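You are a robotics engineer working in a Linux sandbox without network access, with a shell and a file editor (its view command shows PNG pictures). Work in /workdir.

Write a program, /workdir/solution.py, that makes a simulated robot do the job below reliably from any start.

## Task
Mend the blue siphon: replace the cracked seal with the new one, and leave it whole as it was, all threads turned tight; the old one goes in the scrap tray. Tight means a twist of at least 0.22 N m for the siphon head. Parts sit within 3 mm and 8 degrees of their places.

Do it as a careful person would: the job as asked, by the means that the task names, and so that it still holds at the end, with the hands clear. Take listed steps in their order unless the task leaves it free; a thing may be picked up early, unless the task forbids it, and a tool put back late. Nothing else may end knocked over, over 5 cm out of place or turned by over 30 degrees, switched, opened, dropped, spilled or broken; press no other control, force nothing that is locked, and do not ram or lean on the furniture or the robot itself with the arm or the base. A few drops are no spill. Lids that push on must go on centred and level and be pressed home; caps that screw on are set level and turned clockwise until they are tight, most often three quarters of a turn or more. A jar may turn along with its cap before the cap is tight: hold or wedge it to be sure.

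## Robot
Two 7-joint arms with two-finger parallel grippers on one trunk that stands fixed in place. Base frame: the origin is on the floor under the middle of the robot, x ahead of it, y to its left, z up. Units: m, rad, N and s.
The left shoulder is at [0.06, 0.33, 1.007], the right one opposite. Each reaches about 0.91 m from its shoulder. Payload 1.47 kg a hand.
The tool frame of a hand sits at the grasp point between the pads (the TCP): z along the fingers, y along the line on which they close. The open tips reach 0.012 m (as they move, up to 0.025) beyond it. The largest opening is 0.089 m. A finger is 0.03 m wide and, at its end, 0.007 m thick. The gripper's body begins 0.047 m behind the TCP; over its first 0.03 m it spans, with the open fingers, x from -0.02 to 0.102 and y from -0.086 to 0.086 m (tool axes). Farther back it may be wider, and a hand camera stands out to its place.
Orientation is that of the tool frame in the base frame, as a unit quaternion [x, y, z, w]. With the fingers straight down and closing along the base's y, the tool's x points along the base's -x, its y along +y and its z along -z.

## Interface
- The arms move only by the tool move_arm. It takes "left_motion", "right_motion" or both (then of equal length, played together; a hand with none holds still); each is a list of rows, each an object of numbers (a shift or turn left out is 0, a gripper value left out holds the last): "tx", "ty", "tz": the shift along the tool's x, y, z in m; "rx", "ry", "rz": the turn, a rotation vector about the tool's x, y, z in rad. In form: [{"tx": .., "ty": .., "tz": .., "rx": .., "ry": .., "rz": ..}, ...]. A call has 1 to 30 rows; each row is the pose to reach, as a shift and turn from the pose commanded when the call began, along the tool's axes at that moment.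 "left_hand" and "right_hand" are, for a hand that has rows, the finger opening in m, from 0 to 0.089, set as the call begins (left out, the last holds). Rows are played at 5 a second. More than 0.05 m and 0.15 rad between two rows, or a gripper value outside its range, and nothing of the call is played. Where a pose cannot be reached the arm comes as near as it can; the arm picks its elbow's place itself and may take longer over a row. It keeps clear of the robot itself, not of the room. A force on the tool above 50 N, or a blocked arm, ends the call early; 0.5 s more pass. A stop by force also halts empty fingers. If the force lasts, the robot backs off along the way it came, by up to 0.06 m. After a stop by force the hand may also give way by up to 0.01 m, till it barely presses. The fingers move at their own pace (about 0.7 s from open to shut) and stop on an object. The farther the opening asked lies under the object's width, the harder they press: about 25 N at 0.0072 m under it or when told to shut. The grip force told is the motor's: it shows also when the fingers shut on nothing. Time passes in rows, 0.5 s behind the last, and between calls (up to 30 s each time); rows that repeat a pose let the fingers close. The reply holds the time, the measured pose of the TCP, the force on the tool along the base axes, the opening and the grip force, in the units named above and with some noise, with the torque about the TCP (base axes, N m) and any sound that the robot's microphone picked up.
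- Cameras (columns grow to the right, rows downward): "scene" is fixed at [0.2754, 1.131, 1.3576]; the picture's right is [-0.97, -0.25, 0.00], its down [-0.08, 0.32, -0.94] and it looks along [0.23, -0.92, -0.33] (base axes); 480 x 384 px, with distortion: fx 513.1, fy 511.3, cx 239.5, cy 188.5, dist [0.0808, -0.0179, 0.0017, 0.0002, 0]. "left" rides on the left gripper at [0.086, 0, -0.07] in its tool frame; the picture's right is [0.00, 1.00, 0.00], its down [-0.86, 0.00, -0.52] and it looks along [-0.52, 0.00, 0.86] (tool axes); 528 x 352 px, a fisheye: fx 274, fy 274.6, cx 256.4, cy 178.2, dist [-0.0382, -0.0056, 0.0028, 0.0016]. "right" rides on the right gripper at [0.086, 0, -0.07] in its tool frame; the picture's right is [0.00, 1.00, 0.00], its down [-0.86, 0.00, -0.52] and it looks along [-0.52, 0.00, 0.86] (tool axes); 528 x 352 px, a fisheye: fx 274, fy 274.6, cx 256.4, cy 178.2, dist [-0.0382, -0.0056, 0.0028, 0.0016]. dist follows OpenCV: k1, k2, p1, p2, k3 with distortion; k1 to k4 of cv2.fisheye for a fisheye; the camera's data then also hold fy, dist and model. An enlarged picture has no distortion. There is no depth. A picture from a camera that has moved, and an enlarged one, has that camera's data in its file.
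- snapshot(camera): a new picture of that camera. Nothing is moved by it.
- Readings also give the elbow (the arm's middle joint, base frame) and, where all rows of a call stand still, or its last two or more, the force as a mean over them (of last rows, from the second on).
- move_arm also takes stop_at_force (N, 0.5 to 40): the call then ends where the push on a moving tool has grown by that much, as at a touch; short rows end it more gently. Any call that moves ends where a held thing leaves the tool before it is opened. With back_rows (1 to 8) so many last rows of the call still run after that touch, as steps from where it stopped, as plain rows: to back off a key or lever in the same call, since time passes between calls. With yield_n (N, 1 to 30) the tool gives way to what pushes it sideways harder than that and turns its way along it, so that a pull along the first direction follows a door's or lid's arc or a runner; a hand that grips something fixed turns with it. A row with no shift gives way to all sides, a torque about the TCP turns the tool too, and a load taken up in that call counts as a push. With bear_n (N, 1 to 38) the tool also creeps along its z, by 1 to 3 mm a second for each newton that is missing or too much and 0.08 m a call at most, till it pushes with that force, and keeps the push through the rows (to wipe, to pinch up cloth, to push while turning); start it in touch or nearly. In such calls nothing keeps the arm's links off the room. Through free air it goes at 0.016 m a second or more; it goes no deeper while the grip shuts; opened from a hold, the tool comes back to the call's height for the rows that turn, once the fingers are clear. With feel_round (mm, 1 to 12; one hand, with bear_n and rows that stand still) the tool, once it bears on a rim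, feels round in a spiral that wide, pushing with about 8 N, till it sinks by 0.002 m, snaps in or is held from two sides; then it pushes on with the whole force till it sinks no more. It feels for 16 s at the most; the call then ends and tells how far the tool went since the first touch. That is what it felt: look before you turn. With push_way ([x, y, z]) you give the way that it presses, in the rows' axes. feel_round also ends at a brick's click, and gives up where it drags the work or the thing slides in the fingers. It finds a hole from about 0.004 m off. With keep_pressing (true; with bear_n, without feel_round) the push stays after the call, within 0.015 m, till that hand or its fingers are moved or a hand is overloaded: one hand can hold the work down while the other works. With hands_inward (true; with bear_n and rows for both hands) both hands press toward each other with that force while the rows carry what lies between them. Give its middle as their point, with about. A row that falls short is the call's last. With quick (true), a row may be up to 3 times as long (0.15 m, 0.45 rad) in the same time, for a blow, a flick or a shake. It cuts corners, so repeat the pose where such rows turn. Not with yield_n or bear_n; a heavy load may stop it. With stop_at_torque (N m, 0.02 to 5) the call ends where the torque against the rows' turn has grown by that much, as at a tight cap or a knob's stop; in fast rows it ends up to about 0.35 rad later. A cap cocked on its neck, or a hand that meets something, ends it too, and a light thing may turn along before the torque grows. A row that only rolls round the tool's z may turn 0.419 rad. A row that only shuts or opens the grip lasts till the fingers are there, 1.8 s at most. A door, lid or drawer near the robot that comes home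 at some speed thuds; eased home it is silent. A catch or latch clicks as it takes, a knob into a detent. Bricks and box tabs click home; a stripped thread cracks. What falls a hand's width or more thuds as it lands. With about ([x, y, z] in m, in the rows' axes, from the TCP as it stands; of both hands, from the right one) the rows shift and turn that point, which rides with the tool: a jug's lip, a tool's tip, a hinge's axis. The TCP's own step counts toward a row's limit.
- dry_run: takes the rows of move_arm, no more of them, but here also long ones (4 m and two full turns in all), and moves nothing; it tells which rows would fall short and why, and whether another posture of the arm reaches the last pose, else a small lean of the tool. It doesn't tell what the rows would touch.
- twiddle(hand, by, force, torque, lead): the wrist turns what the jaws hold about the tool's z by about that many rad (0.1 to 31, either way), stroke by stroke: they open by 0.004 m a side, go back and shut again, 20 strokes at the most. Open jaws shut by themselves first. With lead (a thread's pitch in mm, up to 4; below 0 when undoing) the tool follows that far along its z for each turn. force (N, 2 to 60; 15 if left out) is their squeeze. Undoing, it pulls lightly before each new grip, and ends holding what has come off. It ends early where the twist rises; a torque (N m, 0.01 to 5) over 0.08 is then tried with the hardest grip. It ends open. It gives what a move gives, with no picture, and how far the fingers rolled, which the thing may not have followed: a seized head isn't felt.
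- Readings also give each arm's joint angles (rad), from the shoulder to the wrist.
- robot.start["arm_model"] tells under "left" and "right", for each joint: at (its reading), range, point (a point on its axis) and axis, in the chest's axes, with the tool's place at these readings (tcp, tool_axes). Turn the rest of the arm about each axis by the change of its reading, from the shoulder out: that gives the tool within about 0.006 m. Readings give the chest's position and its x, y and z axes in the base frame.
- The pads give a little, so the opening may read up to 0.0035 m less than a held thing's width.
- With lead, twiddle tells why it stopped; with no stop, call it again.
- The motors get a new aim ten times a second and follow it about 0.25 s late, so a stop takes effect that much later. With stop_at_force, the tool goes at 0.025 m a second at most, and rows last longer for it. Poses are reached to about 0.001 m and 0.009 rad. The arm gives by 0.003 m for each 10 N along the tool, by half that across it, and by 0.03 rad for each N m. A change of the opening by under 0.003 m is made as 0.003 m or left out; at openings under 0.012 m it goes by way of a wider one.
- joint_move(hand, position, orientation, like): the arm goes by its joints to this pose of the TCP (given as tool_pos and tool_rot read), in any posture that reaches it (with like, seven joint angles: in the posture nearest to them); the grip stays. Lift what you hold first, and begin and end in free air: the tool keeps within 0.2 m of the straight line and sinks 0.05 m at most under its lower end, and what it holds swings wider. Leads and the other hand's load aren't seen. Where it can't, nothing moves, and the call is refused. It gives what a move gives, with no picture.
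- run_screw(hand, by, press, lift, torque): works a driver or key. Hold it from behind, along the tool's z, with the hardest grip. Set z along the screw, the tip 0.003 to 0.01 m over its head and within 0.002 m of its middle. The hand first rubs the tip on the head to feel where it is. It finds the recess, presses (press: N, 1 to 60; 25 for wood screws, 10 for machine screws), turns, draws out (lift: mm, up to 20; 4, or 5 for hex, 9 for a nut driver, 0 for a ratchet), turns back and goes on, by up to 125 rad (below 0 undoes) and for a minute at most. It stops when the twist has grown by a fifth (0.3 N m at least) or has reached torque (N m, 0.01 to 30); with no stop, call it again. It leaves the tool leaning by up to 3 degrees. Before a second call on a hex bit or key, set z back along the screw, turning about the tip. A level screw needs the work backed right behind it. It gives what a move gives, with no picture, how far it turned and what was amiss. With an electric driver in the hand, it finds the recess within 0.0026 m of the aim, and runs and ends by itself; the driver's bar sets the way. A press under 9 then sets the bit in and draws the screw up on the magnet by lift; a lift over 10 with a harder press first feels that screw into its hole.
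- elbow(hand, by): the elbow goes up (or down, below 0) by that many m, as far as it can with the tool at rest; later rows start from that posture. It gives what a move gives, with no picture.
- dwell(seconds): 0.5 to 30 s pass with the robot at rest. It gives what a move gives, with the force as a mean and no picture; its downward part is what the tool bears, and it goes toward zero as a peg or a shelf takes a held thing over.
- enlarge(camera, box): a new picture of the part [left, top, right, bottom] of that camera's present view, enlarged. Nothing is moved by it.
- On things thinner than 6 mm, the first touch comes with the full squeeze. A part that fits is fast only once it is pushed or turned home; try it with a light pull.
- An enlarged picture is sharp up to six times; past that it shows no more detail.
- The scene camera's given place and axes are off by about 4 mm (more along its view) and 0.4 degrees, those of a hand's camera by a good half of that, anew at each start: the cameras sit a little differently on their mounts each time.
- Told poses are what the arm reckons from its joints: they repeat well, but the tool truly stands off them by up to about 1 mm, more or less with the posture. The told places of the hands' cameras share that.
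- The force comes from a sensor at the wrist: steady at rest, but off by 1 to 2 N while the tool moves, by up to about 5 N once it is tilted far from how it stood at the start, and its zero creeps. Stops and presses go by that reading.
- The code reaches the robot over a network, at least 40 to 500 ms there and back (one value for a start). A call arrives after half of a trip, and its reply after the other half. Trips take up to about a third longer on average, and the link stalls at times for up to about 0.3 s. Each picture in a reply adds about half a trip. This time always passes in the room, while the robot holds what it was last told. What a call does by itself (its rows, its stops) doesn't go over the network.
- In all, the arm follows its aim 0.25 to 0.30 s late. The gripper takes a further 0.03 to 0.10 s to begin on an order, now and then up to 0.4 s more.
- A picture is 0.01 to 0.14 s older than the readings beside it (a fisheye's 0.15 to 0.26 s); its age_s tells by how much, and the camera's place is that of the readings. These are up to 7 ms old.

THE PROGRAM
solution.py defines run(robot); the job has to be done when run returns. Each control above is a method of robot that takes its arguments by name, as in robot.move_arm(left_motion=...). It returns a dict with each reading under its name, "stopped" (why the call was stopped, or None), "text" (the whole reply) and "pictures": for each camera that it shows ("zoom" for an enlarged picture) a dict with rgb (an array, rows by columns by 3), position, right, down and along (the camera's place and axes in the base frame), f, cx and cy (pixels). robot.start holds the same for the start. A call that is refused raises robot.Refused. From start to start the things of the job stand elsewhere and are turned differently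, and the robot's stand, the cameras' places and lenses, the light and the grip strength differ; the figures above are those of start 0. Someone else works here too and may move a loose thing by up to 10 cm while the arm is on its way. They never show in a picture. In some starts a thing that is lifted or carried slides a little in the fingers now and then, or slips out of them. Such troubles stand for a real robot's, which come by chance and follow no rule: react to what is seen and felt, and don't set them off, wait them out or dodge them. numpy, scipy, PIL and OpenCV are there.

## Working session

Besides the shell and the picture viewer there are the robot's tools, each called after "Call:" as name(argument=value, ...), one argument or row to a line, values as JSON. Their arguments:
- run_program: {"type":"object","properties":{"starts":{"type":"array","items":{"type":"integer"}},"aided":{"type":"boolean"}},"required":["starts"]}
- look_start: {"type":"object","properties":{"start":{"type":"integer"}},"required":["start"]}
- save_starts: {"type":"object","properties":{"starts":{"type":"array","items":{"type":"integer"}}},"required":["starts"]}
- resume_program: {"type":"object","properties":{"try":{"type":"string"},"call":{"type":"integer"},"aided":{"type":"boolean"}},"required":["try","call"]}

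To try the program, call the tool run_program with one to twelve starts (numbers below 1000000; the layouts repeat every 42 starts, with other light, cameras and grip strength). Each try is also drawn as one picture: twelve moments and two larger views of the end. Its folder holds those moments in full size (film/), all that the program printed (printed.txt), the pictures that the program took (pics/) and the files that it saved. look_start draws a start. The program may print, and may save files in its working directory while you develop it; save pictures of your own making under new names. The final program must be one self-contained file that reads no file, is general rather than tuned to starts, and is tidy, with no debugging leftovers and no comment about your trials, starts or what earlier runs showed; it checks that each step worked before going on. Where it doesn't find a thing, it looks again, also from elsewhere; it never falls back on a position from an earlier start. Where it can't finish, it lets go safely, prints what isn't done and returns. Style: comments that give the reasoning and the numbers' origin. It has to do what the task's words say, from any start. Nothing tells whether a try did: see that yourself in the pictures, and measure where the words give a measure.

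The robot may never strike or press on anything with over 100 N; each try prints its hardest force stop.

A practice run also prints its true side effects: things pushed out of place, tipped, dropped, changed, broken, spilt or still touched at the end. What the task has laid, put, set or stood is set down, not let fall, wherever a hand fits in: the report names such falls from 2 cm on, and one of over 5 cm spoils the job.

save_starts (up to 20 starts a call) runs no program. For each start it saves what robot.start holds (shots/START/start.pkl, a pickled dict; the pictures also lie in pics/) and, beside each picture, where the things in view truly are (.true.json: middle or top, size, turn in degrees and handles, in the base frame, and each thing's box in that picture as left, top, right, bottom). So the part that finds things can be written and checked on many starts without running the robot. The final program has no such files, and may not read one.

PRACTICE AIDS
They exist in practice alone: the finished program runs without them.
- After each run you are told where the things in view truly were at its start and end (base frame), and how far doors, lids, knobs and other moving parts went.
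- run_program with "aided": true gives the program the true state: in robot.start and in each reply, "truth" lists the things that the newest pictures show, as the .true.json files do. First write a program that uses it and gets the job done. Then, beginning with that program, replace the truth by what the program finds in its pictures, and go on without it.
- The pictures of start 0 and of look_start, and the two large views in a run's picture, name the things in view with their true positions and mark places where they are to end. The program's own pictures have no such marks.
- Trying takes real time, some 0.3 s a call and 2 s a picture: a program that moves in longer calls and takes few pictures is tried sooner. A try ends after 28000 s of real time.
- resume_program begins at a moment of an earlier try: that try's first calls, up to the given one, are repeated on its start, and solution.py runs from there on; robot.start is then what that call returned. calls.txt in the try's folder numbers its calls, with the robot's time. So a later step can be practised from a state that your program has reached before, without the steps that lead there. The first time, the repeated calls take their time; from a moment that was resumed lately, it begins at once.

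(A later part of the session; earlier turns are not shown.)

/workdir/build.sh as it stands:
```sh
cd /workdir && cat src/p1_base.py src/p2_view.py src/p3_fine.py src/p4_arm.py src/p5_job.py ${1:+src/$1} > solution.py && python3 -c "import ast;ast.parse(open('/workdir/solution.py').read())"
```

View /workdir/my/t28_v5.png

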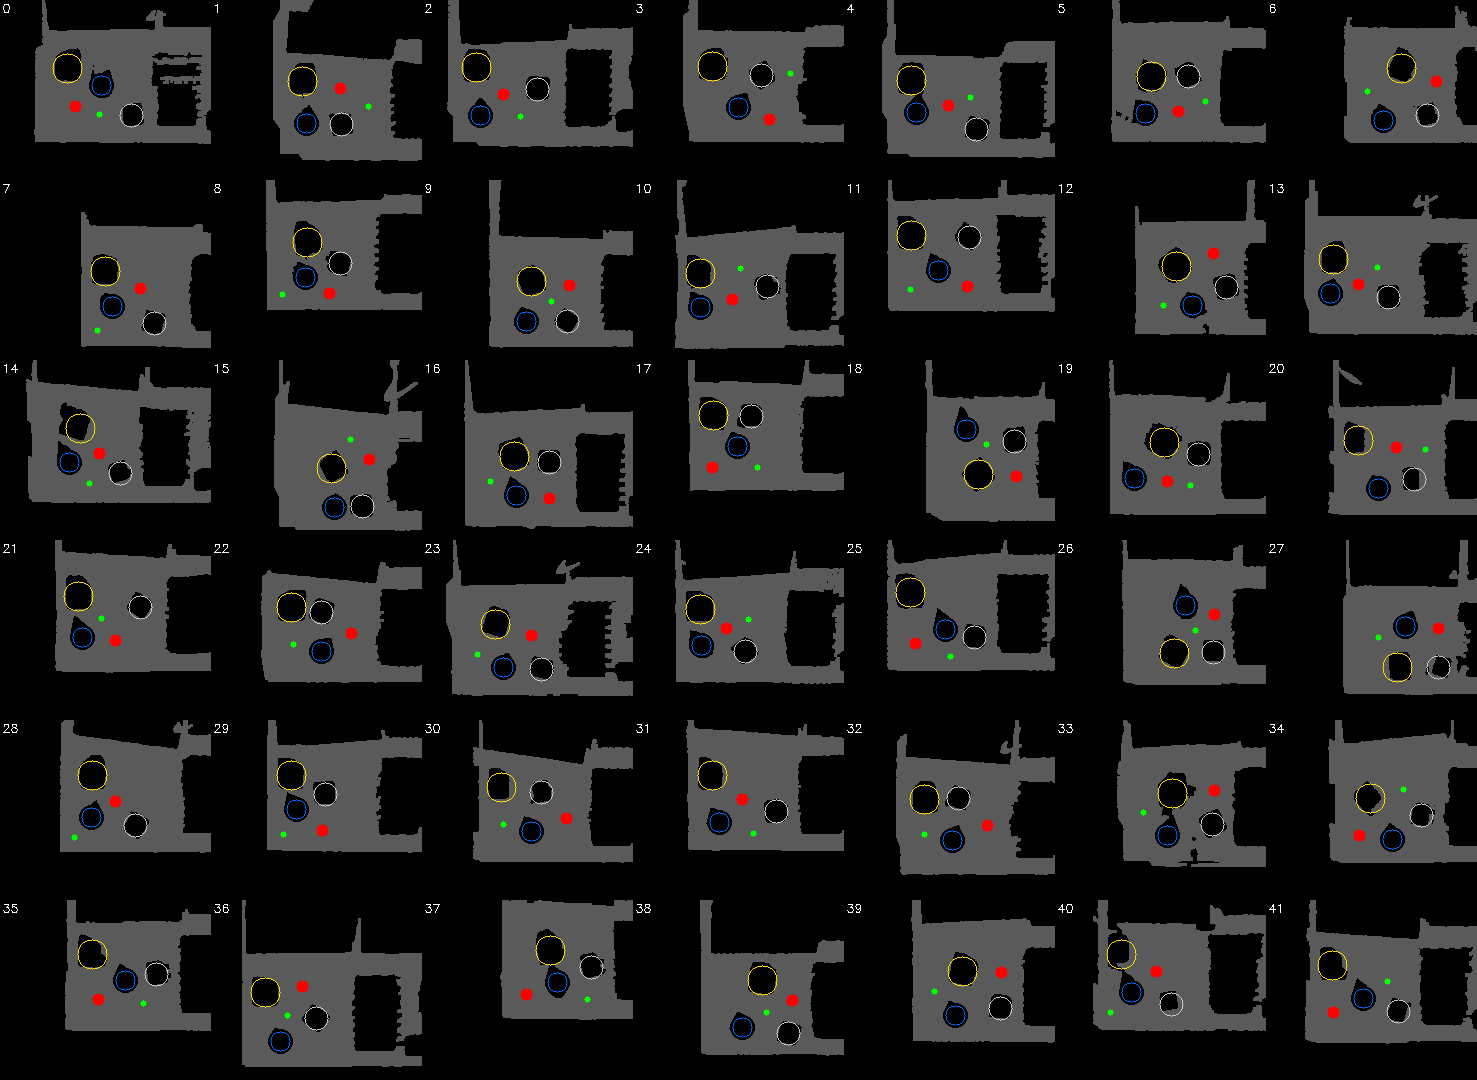

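```bash
cd /workdir && cat src/hooks.py; cat lg.sh
```

```text
# ======== practice only ========
import json, traceback, time
np.set_printoptions(precision=1, suppress=True, linewidth=220)
TRUE_NAME = {"head": "siphon head", "valve": "brass valve", "cracked seal": "cracked seal", "new seal": "new seal", "flask": "siphon flask", "scrap tray": "scrap tray"}
MID = {"head": .035, "valve": .0125, "cracked seal": .009, "new seal": .009, "flask": -.074, "scrap tray": .014}
class Spy:
    def __init__(s, r):
        s._r = r; s.start = r.start; s.truth = {}; s.n = 0; s.log = open("moves.txt", "w"); s.ev = open("log.txt", "w"); s.looks = []; s._note(r.start); s.fresh = []; s.Refused = r.Refused
    def _note(s, rep):
        for t in rep.get("truth", []): s.truth[t["name"]] = t
    prev = None
    def watch(s, name):
        names = ("siphon flask", "new seal", "brass valve")
        if not all(n in s.fresh for n in names[1:]) or min(s.truth[n]["centre"][2] for n in names[1:]) < 0.9: s.prev = None; return
        f, a, b = (s.truth[n] for n in names)
        now = np.array([a["yaw"] - f["yaw"], b["yaw"] - f["yaw"], a["tilt"], b["tilt"]])
        s.inner = (a["centre"], a["tilt"], b["centre"], b["tilt"], s.n)
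        if s.prev is not None and np.abs((now - s.prev + 180) % 360 - 180).max() > 3.5: s.say("KICK", now - s.prev, s.inner, s.truth.get("siphon head", {}).get("centre"))
        s.prev = now
    inner = None
    def say(s, *a):
        line = " ".join(("%.2f" % x if isinstance(x, float) else str(x)) for x in (s.n,) + a)
        s.ev.write(line + "\n"); s.ev.flush()
    def __getattr__(s, name):
        f = getattr(s._r, name)
        def g(**kw):
            rep = s.last = f(**kw); s.n += 1; s._note(rep); s.fresh = [t["name"] for t in rep.get("truth", [])]
            s.watch(name)
            if name == "move_arm":
                h = "left" if "left_motion" in kw else "right"
                R = Rotation.from_quat(rep[h + "_tool_rot"]).as_matrix()
                extra = [k for k in rep if "joints allow" not in k and not k.startswith(('left_', 'right_', 'chest', 'time', 'stopped', 'text', 'truth', 'pictures', 'arm_model', 'stops so'))]
                line = f"{s.n} t{rep['time']} {h[0]} n{len(kw[h+'_motion'])} {rep[h+'_tool_pos']} yaw {np.degrees(np.arctan2(-R[0,1],R[1,1])):.1f} tilt {np.degrees(np.arctan2(R[2,0],-R[2,2])):.1f} F{rep[h+'_contact_force']} T{rep[h+'_ft_torque']} w{rep[h+'_grip_width']} {rep[h+'_gripper_force']} q{rep[h+'_joint angles']} el{rep[h+'_elbow']} {(rep['stopped'] or '')[:200]} {[(k, rep[k]) for k in extra]}"
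                s.log.write(line + "\n"); s.log.flush()
                if extra or (rep["stopped"] and "stop_at_force" not in kw): s.say("  !", h, (rep["stopped"] or "")[:200], [(k, rep[k]) for k in extra])
            return rep
        return g
_look = Bench.look
def look(self, arm, thing, guess, pose):
    view, lie = _look(self, arm, thing, guess, pose); r = self.robot
    t = r.truth.get(TRUE_NAME[thing.name]) if TRUE_NAME[thing.name] in r.fresh else None
    r.looks.append(dict(call=r.n, side=arm.side, kind=thing.name, tag="top", guess=guess.foot.tolist(), gaxes=guess.axes.tolist(), truth=t, pos=arm.pos.tolist(), axes=arm.axes.tolist(), cam=list(map(float, view.picture["position"])), b=None if arm.camera_error is None else arm.camera_error.tolist()))
    json.dump(r.looks, open("looks.json", "w"))
    if lie is None: r.say("look", arm.side[0], thing.name, "NONE", t and (t["centre"], t.get("tilt")))
    else:
        c = lie.place(MID[thing.name] * UP)
        r.say("look", arm.side[0], thing.name, "yaw %.0f" % (arm.pose.yaw / DEG), c * 1000, "y %.1f lean %.0f" % (yaw_of(lie.axes) / DEG, np.arccos(min(lie.axes[2, 2], 1)) / DEG), "q", LASTQ[-1:], "dguess", (lie.foot - guess.foot) * 1000, *(("err", (c - t["centre"]) * 1000, t["yaw"], t.get("tilt")) if t else ()))
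    return view, lie
Bench.look = look
LASTQ = []
_settle = settle
def settle(*a):
    r = _settle(*a); LASTQ.append(round(float(r[0]), 2)); return r
def logged(cls, name, show=lambda self, res: res):
    f = getattr(cls, name)
    def g(self, *a, **k):
        res = f(self, *a, **k)
        self.robot.say(name, *[getattr(x, "name", getattr(x, "side", x if isinstance(x, str) else "")) for x in a], "->", show(self, res)); return res
    setattr(cls, name, g)
logged(Bench, "calibrate", lambda s, r: [a.camera_error if a.camera_error is None else a.camera_error * 1000 for a in s.arms])
logged(Bench, "scan", lambda s, r: [x.foot * 1000 for x in r])
logged(Job, "choose_hand", lambda s, r: r and (r[0][0].side, round(r[0][1].yaw / DEG), round(r[0][1].tilt / DEG)))
logged(Job, "take"); logged(Job, "move"); logged(Job, "recover"); logged(Job, "set_head_on"); logged(Job, "screw_head_down")
logged(Job, "lower", lambda s, r: round(float(r) * 1000, 1))
_edge = Thing.is_on_edge
SPY = []
def is_on_edge(self, short):
    SPY[0].say("  tap", round(float(short) * 1000, 1)); return _edge(self, short)
Thing.is_on_edge = is_on_edge
logged(Job, "leave_head", lambda s, r: round(s.undone / DEG))
logged(Job, "seating_yaw", lambda s, r: r and round(r / DEG))
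import pickle
THINGS = {t.name: t for t in (HEAD, VALVE, NEW_SEAL, OLD_SEAL, NECK, TRAY)}
def dump(j):
    st = dict(lies={t.name: tuple(l) for t, l in j.lies.items()}, stack=[t.name for t in j.stack], bare=np.packbits(j.bare), turner=j.turner.side,
              plain={k: getattr(j, k) for k in ("dish", "board", "first_yaw", "undone", "failed_grips")},
              arms=[dict(pose=tuple(a.pose), plain={k: getattr(a, k) for k in ("aim_pos", "aim_axes", "opening", "camera_error")}) for a in j.arms])
    pickle.dump(st, open("state_%d.pkl" % j.robot.n, "wb"))
_step = Job.step
def step(self):
    dump(self); return _step(self)
Job.step = step
_untwist = Arm.untwist
def untwist(self):
    q = self.joints
    try: _untwist(self)
    except Exception as e: self.robot.say("untwist refused", repr(e)); raise
    self.robot.say("untwist", self.side, q, "->", self.joints, (self.pos - self.pose.pos) * 1000)
Arm.untwist = untwist
def restore(robot, st):
    robot.start.setdefault("pictures", {})
    for c in ("left", "right"): robot.start["pictures"].update(robot.snapshot(camera=c)["pictures"])
    robot.start.update({k: v for k, v in robot.dwell(seconds=0.5).items() if k != "pictures"})
    j = Job(Spy(robot)); SPY.append(j.robot)
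    j.lies = {THINGS[n]: Lie(*l) for n, l in st["lies"].items()}; j.stack = [THINGS[n] for n in st["stack"]]
    j.bare = np.unpackbits(st["bare"])[:FIELD.shape[0] * FIELD.shape[1]].reshape(FIELD.shape[:2]) > 0
    j.__dict__.update(st["plain"])
    for a, s in zip(j.arms, st["arms"]): a.pose = Pose(*s["pose"]); a.__dict__.update(s["plain"])
    j.turner, j.holder = j.arms if st["turner"] == "left" else j.arms[::-1]
    return j
_mend = Job.mend
def mend(self):
    try: _mend(self)
    except Exception:
        self.robot.say(traceback.format_exc()); raise
    finally: self.robot.say("calls", self.robot.n)
Job.mend = mend
_run = run
def run(robot):
    r = Spy(robot); SPY.append(r); _run(r)
    T = r.truth
    if "new seal" in T: print("rel", (T["new seal"]["yaw"] - T["siphon flask"]["yaw"]) % 30, r.n)
def topple(j, part, up=-20, down=55):
    arm = j.turner; lie = j.find(arm, part)
    pose = j.stances(arm, part, lie, up * DEG)[0][1]
    assert j.take(arm, part, pose)
    xy, yaw = j.free_spot(arm, part, down * DEG, lambda p: np.mean(arm.yaw_range(p)) + np.array([-60, -45, 45, 60]) * DEG)
    j.lower(arm, j.set_pose(arm, np.array(xy), TABLE, yaw, down * DEG)); j.let_go(arm, TABLE); j.check(arm, part)
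    j.robot.say("=== toppled", part.name)
#!/bin/sh
# compact log: lg.sh run_dir [from call]
awk -v a=${2:-0} '$1+0>=a && $1 ~ /^[0-9]+$/' runs/$1/log.txt | grep -v "joints allow" | awk '{ if ($2=="tap") {t=t" "$0; gsub(/[0-9]+ +tap/,"|",t)} else { if (t!="") {gsub(/ +/," ",t); print "   taps" t; t=""}; print } }' | sed 's/ \+/ /g; s/dguess/dg/; s/y -0.0 lean 0 //' | cut -c1-${3:-330}
```

```bash
cd /workdir && sh build.sh hooks.py && mkdir -p old/src_v5a && cp src/p*.py old/src_v5a/
```

```text
(no output)
```

Call:
run_program(
  starts=[113,114,115,116,117,118,119,120,121,122,123,124],
)

```text
start 113: the program ran to its end; ended at 670 s after 335 calls; force stops 0; side effects: none; picture: runs/063_start113/film.png
truly, at the start (base frame, m): siphon flask middle [0.608, 0.083, 0.829], turned -112.0 degrees; new seal middle [0.672, -0.034, 0.753], turned -88.0 degrees; siphon head middle [0.608, 0.082, 0.938], turned -112.0 degrees; scrap top [0.74, 0.105, 0.744], turned -90.0 degrees
truly, at the end (base frame, m): siphon flask middle [0.603, 0.081, 0.829], turned -116.0 degrees; new seal middle [0.603, 0.08, 0.92], turned -98.0 degrees; brass valve middle [0.603, 0.08, 0.936], turned -126.0 degrees; siphon head middle [0.603, 0.081, 0.938], turned -173.0 degrees; cracked seal middle [0.741, 0.104, 0.753], turned -149.0 degrees; scrap top [0.741, 0.105, 0.744], turned -90.0 degrees
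The siphon is mended.

start 114: the program ran to its end; ended at 653 s after 328 calls; force stops 0; side effects: none; picture: runs/063_start114/film.png
truly, at the start (base frame, m): siphon flask middle [0.515, -0.014, 0.829], turned -120.0 degrees; new seal middle [0.668, -0.062, 0.753], turned -78.0 degrees; siphon head middle [0.515, -0.015, 0.938], turned -120.0 degrees; scrap top [0.69, 0.105, 0.744], turned -90.0 degrees; grate bar middle [0.484, -0.33, 0.757], turned 0.0 degrees
truly, at the end (base frame, m): siphon flask middle [0.514, -0.015, 0.829], turned -118.0 degrees; new seal middle [0.514, -0.016, 0.92], turned -80.0 degrees; brass valve middle [0.513, -0.016, 0.936], turned 125.0 degrees; siphon head middle [0.514, -0.016, 0.938], turned -120.0 degrees; cracked seal middle [0.69, 0.104, 0.753], turned -115.0 degrees; scrap top [0.69, 0.104, 0.744], turned -90.0 degrees; grate bar middle [0.484, -0.33, 0.757], turned 0.0 degrees; firebrick middle [0.478, -0.483, 0.751], turned 0.0 degrees; grate bar middle [0.52, -0.33, 0.757], turned 0.0 degrees
The siphon is mended.

start 115: the program ran to its end; ended at 600 s after 319 calls; force stops 0; side effects: none; picture: runs/063_start115/film.png
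truly, at the start (base frame, m): siphon flask middle [0.547, 0.075, 0.829], turned -55.0 degrees; new seal middle [0.597, -0.15, 0.753], turned -85.0 degrees; siphon head middle [0.547, 0.075, 0.938], turned -55.0 degrees; scrap top [0.74, 0.105, 0.744], turned -90.0 degrees; spares dish middle [0.597, -0.15, 0.746], turned -85.0 degrees
truly, at the end (base frame, m): siphon flask middle [0.545, 0.075, 0.829], turned -56.0 degrees; new seal middle [0.544, 0.076, 0.92], turned -102.0 degrees; brass valve middle [0.544, 0.076, 0.936], turned 134.0 degrees; siphon head middle [0.545, 0.075, 0.938], turned -58.0 degrees; cracked seal middle [0.74, 0.105, 0.753], turned -55.0 degrees; scrap top [0.74, 0.105, 0.744], turned -90.0 degrees
The siphon is mended.

start 116: the program ran to its end; ended at 681 s after 345 calls; force stops 0; side effects: none; picture: runs/063_start116/film.png
truly, at the start (base frame, m): siphon flask middle [0.48, -0.009, 0.829], turned -83.0 degrees; new seal middle [0.645, -0.03, 0.753], turned -110.0 degrees; siphon head middle [0.48, -0.01, 0.938], turned -83.0 degrees; scrap top [0.64, 0.105, 0.744], turned -90.0 degrees
truly, at the end (base frame, m): siphon flask middle [0.481, -0.008, 0.829], turned -83.0 degrees; new seal middle [0.482, -0.008, 0.92], turned -126.0 degrees; brass valve middle [0.482, -0.008, 0.936], turned -122.0 degrees; siphon head middle [0.481, -0.009, 0.938], turned -84.0 degrees; cracked seal middle [0.641, 0.106, 0.753], turned -85.0 degrees; scrap top [0.64, 0.105, 0.744], turned -90.0 degrees; grate bar middle [0.434, -0.33, 0.757], turned 0.0 degrees; firebrick middle [0.428, -0.483, 0.751], turned 0.0 degrees; grate bar middle [0.47, -0.33, 0.757], turned 0.0 degrees; grate bar middle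 [0.506, -0.33, 0.757], turned 0.0 degrees; firebrick middle [0.428, -0.569, 0.751], turned 0.0 degrees
The siphon is mended.

start 117: the program ran to its end; ended at 586 s after 316 calls; force stops 0; side effects: none; picture: runs/063_start117/film.png
truly, at the start (base frame, m): siphon flask middle [0.5, -0.03, 0.829], turned -119.0 degrees; new seal middle [0.543, -0.209, 0.753], turned -63.0 degrees; siphon head middle [0.5, -0.031, 0.938], turned -119.0 degrees; scrap top [0.671, -0.05, 0.744], turned 178.0 degrees; spares dish middle [0.543, -0.209, 0.746], turned -63.0 degrees; grate bar middle [0.484, -0.38, 0.757], turned 0.0 degrees
truly, at the end (base frame, m): siphon flask middle [0.504, -0.03, 0.829], turned -119.0 degrees; new seal middle [0.505, -0.03, 0.92], turned -74.0 degrees; brass valve middle [0.505, -0.03, 0.936], turned -168.0 degrees; siphon head middle [0.504, -0.03, 0.938], turned -117.0 degrees; cracked seal middle [0.672, -0.051, 0.753], turned -117.0 degrees; scrap top [0.671, -0.05, 0.744], turned 178.0 degrees; grate bar middle [0.484, -0.38, 0.757], turned 0.0 degrees; grate bar middle [0.52, -0.38, 0.757], turned 0.0 degrees
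The siphon is mended.

start 118: the program ran to its end; ended at 599 s after 336 calls; force stops 0; side effects: none; picture: runs/063_start118/film.png
truly, at the start (base frame, m): siphon flask middle [0.484, -0.082, 0.829], turned -94.0 degrees; new seal middle [0.575, -0.205, 0.753], turned -98.0 degrees; siphon head middle [0.484, -0.083, 0.938], turned -94.0 degrees; scrap top [0.641, 0.004, 0.744], turned 43.0 degrees
truly, at the end (base frame, m): siphon flask middle [0.484, -0.081, 0.829], turned -94.0 degrees; new seal middle [0.484, -0.082, 0.92], turned -107.0 degrees; brass valve middle [0.484, -0.082, 0.936], turned -93.0 degrees; siphon head middle [0.484, -0.082, 0.938], turned -95.0 degrees; cracked seal middle [0.642, 0.005, 0.753], turned -95.0 degrees; scrap top [0.641, 0.004, 0.744], turned 42.0 degrees; grate bar middle [0.484, -0.38, 0.757], turned 0.0 degrees; grate bar middle [0.52, -0.38, 0.757], turned 0.0 degrees
The siphon is mended.

start 119: the program ran to its end; ended at 666 s after 354 calls; force stops 0; side effects: none; picture: runs/063_start119/film.png
truly, at the start (base frame, m): siphon flask middle [0.642, -0.077, 0.829], turned -122.0 degrees; new seal middle [0.666, -0.21, 0.753], turned -78.0 degrees; siphon head middle [0.642, -0.077, 0.938], turned -122.0 degrees; scrap top [0.74, 0.055, 0.744], turned -90.0 degrees
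truly, at the end (base frame, m): siphon flask middle [0.64, -0.078, 0.829], turned -121.0 degrees; new seal middle [0.639, -0.078, 0.92], turned -85.0 degrees; brass valve middle [0.639, -0.077, 0.936], turned -123.0 degrees; siphon head middle [0.639, -0.078, 0.938], turned -125.0 degrees; cracked seal middle [0.739, 0.054, 0.753], turned -119.0 degrees; scrap top [0.74, 0.055, 0.744], turned -90.0 degrees
The siphon is mended.

start 120: the program ran to its end; ended at 613 s after 330 calls; force stops 0; side effects: none; picture: runs/063_start120/film.png
truly, at the start (base frame, m): siphon flask middle [0.4, 0.14, 0.829], turned -56.0 degrees; new seal middle [0.489, 0.0, 0.753], turned -127.0 degrees; siphon head middle [0.401, 0.139, 0.938], turned -56.0 degrees; scrap top [0.59, 0.205, 0.744], turned -90.0 degrees
truly, at the end (base frame, m): siphon flask middle [0.402, 0.139, 0.829], turned -52.0 degrees; new seal middle [0.402, 0.138, 0.92], turned -132.0 degrees; brass valve middle [0.403, 0.138, 0.936], turned -162.0 degrees; siphon head middle [0.402, 0.138, 0.938], turned -56.0 degrees; cracked seal middle [0.592, 0.205, 0.753], turned -56.0 degrees; scrap top [0.59, 0.205, 0.744], turned -90.0 degrees; firebrick middle [0.378, -0.383, 0.751], turned 0.0 degrees; firebrick middle [0.378, -0.469, 0.751], turned 0.0 degrees; grate bar middle [0.384, -0.23, 0.757], turned 0.0 degrees; grate bar middle [0.42, -0.23, 0.757], turned 0.0 degrees
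The siphon is mended.

start 121: the program ran to its end; ended at 591 s after 323 calls; force stops 0; side effects: none; picture: runs/063_start121/film.png
truly, at the start (base frame, m): siphon flask middle [0.606, -0.12, 0.829], turned -78.0 degrees; new seal middle [0.691, -0.256, 0.753], turned -76.0 degrees; siphon head middle [0.606, -0.121, 0.938], turned -78.0 degrees; scrap top [0.756, -0.096, 0.744], turned 99.0 degrees
truly, at the end (base frame, m): siphon flask middle [0.603, -0.119, 0.829], turned -84.0 degrees; new seal middle [0.602, -0.119, 0.92], turned -67.0 degrees; brass valve middle [0.602, -0.12, 0.936], turned -115.0 degrees; siphon head middle [0.603, -0.12, 0.938], turned -78.0 degrees; cracked seal middle [0.756, -0.096, 0.753], turned -163.0 degrees; scrap top [0.756, -0.096, 0.744], turned 99.0 degrees
The siphon is mended.

start 122: the program ran to its end; ended at 597 s after 333 calls; force stops 0; side effects: none; picture: runs/063_start122/film.png
truly, at the start (base frame, m): siphon flask middle [0.451, -0.012, 0.829], turned -130.0 degrees; new seal middle [0.428, -0.198, 0.753], turned -106.0 degrees; siphon head middle [0.451, -0.012, 0.938], turned -130.0 degrees; scrap top [0.639, -0.093, 0.744], turned -97.0 degrees
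truly, at the end (base frame, m): siphon flask middle [0.452, -0.012, 0.829], turned -129.0 degrees; new seal middle [0.453, -0.011, 0.92], turned -114.0 degrees; brass valve middle [0.453, -0.011, 0.936], turned -64.0 degrees; siphon head middle [0.452, -0.012, 0.938], turned 165.0 degrees; cracked seal middle [0.64, -0.093, 0.753], turned -126.0 degrees; scrap top [0.639, -0.093, 0.744], turned -97.0 degrees; grate bar middle [0.434, -0.38, 0.757], turned 0.0 degrees; grate bar middle [0.47, -0.38, 0.757], turned 0.0 degrees; firebrick middle [0.428, -0.533, 0.751], turned 0.0 degrees; grate bar middle [0.506, -0.38, 0.757], turned 0.0 degrees
The siphon is mended.

start 123: the program ran to its end; ended at 610 s after 313 calls; force stops 0; side effects: none; picture: runs/063_start123/film.png
truly, at the start (base frame, m): siphon flask middle [0.499, -0.029, 0.829], turned -40.0 degrees; new seal middle [0.53, -0.205, 0.753], turned -96.0 degrees; siphon head middle [0.5, -0.03, 0.938], turned -40.0 degrees; scrap top [0.672, -0.057, 0.744], turned 168.0 degrees
truly, at the end (base frame, m): siphon flask middle [0.5, -0.028, 0.829], turned -41.0 degrees; new seal middle [0.5, -0.028, 0.92], turned -84.0 degrees; brass valve middle [0.5, -0.027, 0.936], turned -52.0 degrees; siphon head middle [0.5, -0.028, 0.938], turned -43.0 degrees; cracked seal middle [0.672, -0.056, 0.753], turned -74.0 degrees; scrap top [0.672, -0.057, 0.744], turned 168.0 degrees; grate bar middle [0.484, -0.38, 0.757], turned 0.0 degrees; grate bar middle [0.52, -0.38, 0.757], turned 0.0 degrees
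The siphon is mended.

start 124: the program ran to its end; ended at 673 s after 317 calls; force stops 0; side effects: none; picture: runs/063_start124/film.png
truly, at the start (base frame, m): siphon flask middle [0.588, 0.114, 0.829], turned -64.0 degrees; new seal middle [0.547, -0.041, 0.753], turned -83.0 degrees; siphon head middle [0.589, 0.114, 0.938], turned -64.0 degrees; scrap top [0.74, 0.155, 0.744], turned -90.0 degrees
truly, at the end (base frame, m): siphon flask middle [0.587, 0.115, 0.829], turned -60.0 degrees; new seal middle [0.586, 0.116, 0.92], turned -79.0 degrees; brass valve middle [0.586, 0.116, 0.936], turned -39.0 degrees; siphon head middle [0.587, 0.115, 0.938], turned -65.0 degrees; cracked seal middle [0.739, 0.155, 0.753], turned -63.0 degrees; scrap top [0.74, 0.155, 0.744], turned -90.0 degrees
The siphon is mended.
```

```bash
cd /workdir; sh lg.sh 063_start113 215 260; echo ======; sh lg.sh 063_start122 215 260
```

```text
217 look l new seal yaw 285 [604.2 78.6 920.3] y -7.3 lean 0 q [0.82] dg [ 0.4 -0.7 0.3]
217 seating_yaw left -> 285
221 lower left -> 1.40
 taps | 1.40
226 look l valve yaw 285 [604.3 77.9 934.7] y -9.9 lean 0 q [0.94] dg [-0.1 -0.6 -0.8]
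226 move valve flask -> None
230 look l head NONE None
233 look l head NONE None
236 scan left head -> [array([ 559.8, -125. , 740. ]), array([ 583.2, -113.7, 740. ]), array([ 536.9, -140.8, 740. ])]
239 look l head yaw 258 [ 557.7 -120.3 775.2] y -59.1 lean 0 q [0.6] dg [-2.1 4.7 0.2]
239 take left head -> False
239 set_head_on -> False
242 look l head yaw 271 [ 557.9 -120.4 775.1] y -58.9 lean 0 q [0.74] dg [ 0.2 -0.1 0.1]
250 take left head -> True
254 look l valve yaw 242 [603.8 78. 935.3] y -9.9 lean 0 q [1.0] dg [-0.4 -0. -0.2]
259 look l valve yaw 242 [604. 78.2 935.6] y -9.9 lean 0 q [1.0] dg [0.2 0.1 0.1]
265 look l valve yaw 242 [602.3 78.7 936.2] y -9.9 lean 0 q [1.0] dg [-1.7 0.6 0.7]
270 lower left -> 0.40
 taps | 0.40
271 set_head_on -> True
275 leave_head -> 819
285 leave_head -> 639
295 leave_head -> 459
305 leave_head -> 279
315 leave_head -> 99
329 leave_head -> -61
333 screw_head_down -> True
335 calls 335
======
216 take right valve -> True
216 seating_yaw right -> -71
220 look r new seal yaw -71 [454. -13.5 920.6] y -24.4 lean 0 q [1.0] dg [0.2 0. 0.6]
220 seating_yaw right -> -71
224 lower right -> -0.20
 taps | -0.20
229 look r valve yaw -71 [453.7 -13. 935. ] y 59.7 lean 0 q [1.0] dg [-0.1 0.5 -0.5]
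229 move valve flask -> None
233 look r head yaw -130 [ 560.4 -213.3 775.5] y -130.2 lean 0 q [0.76] dg [ 0.2 -0.1 0.5]
241 take right head -> True
245 look r valve yaw -135 [453.3 -13. 935.2] y 59.7 lean 0 q [1.0] dg [-0.4 -0.1 -0.3]
250 look r valve yaw -135 [453.2 -12.9 935.3] y 59.7 lean 0 q [1.0] dg [-0.2 0.1 -0.2]
256 look r valve yaw -135 [453. -12.8 935.3] y 59.7 lean 0 q [1.0] dg [-0.2 0. -0.2]
261 lower right -> 2.50
 taps | 2.50
262 set_head_on -> True
266 leave_head -> 900
276 leave_head -> 720
286 leave_head -> 540
296 leave_head -> 360
306 leave_head -> 180
317 leave_head -> 0
328 leave_head -> -67
332 screw_head_down -> True
333 calls 333
```

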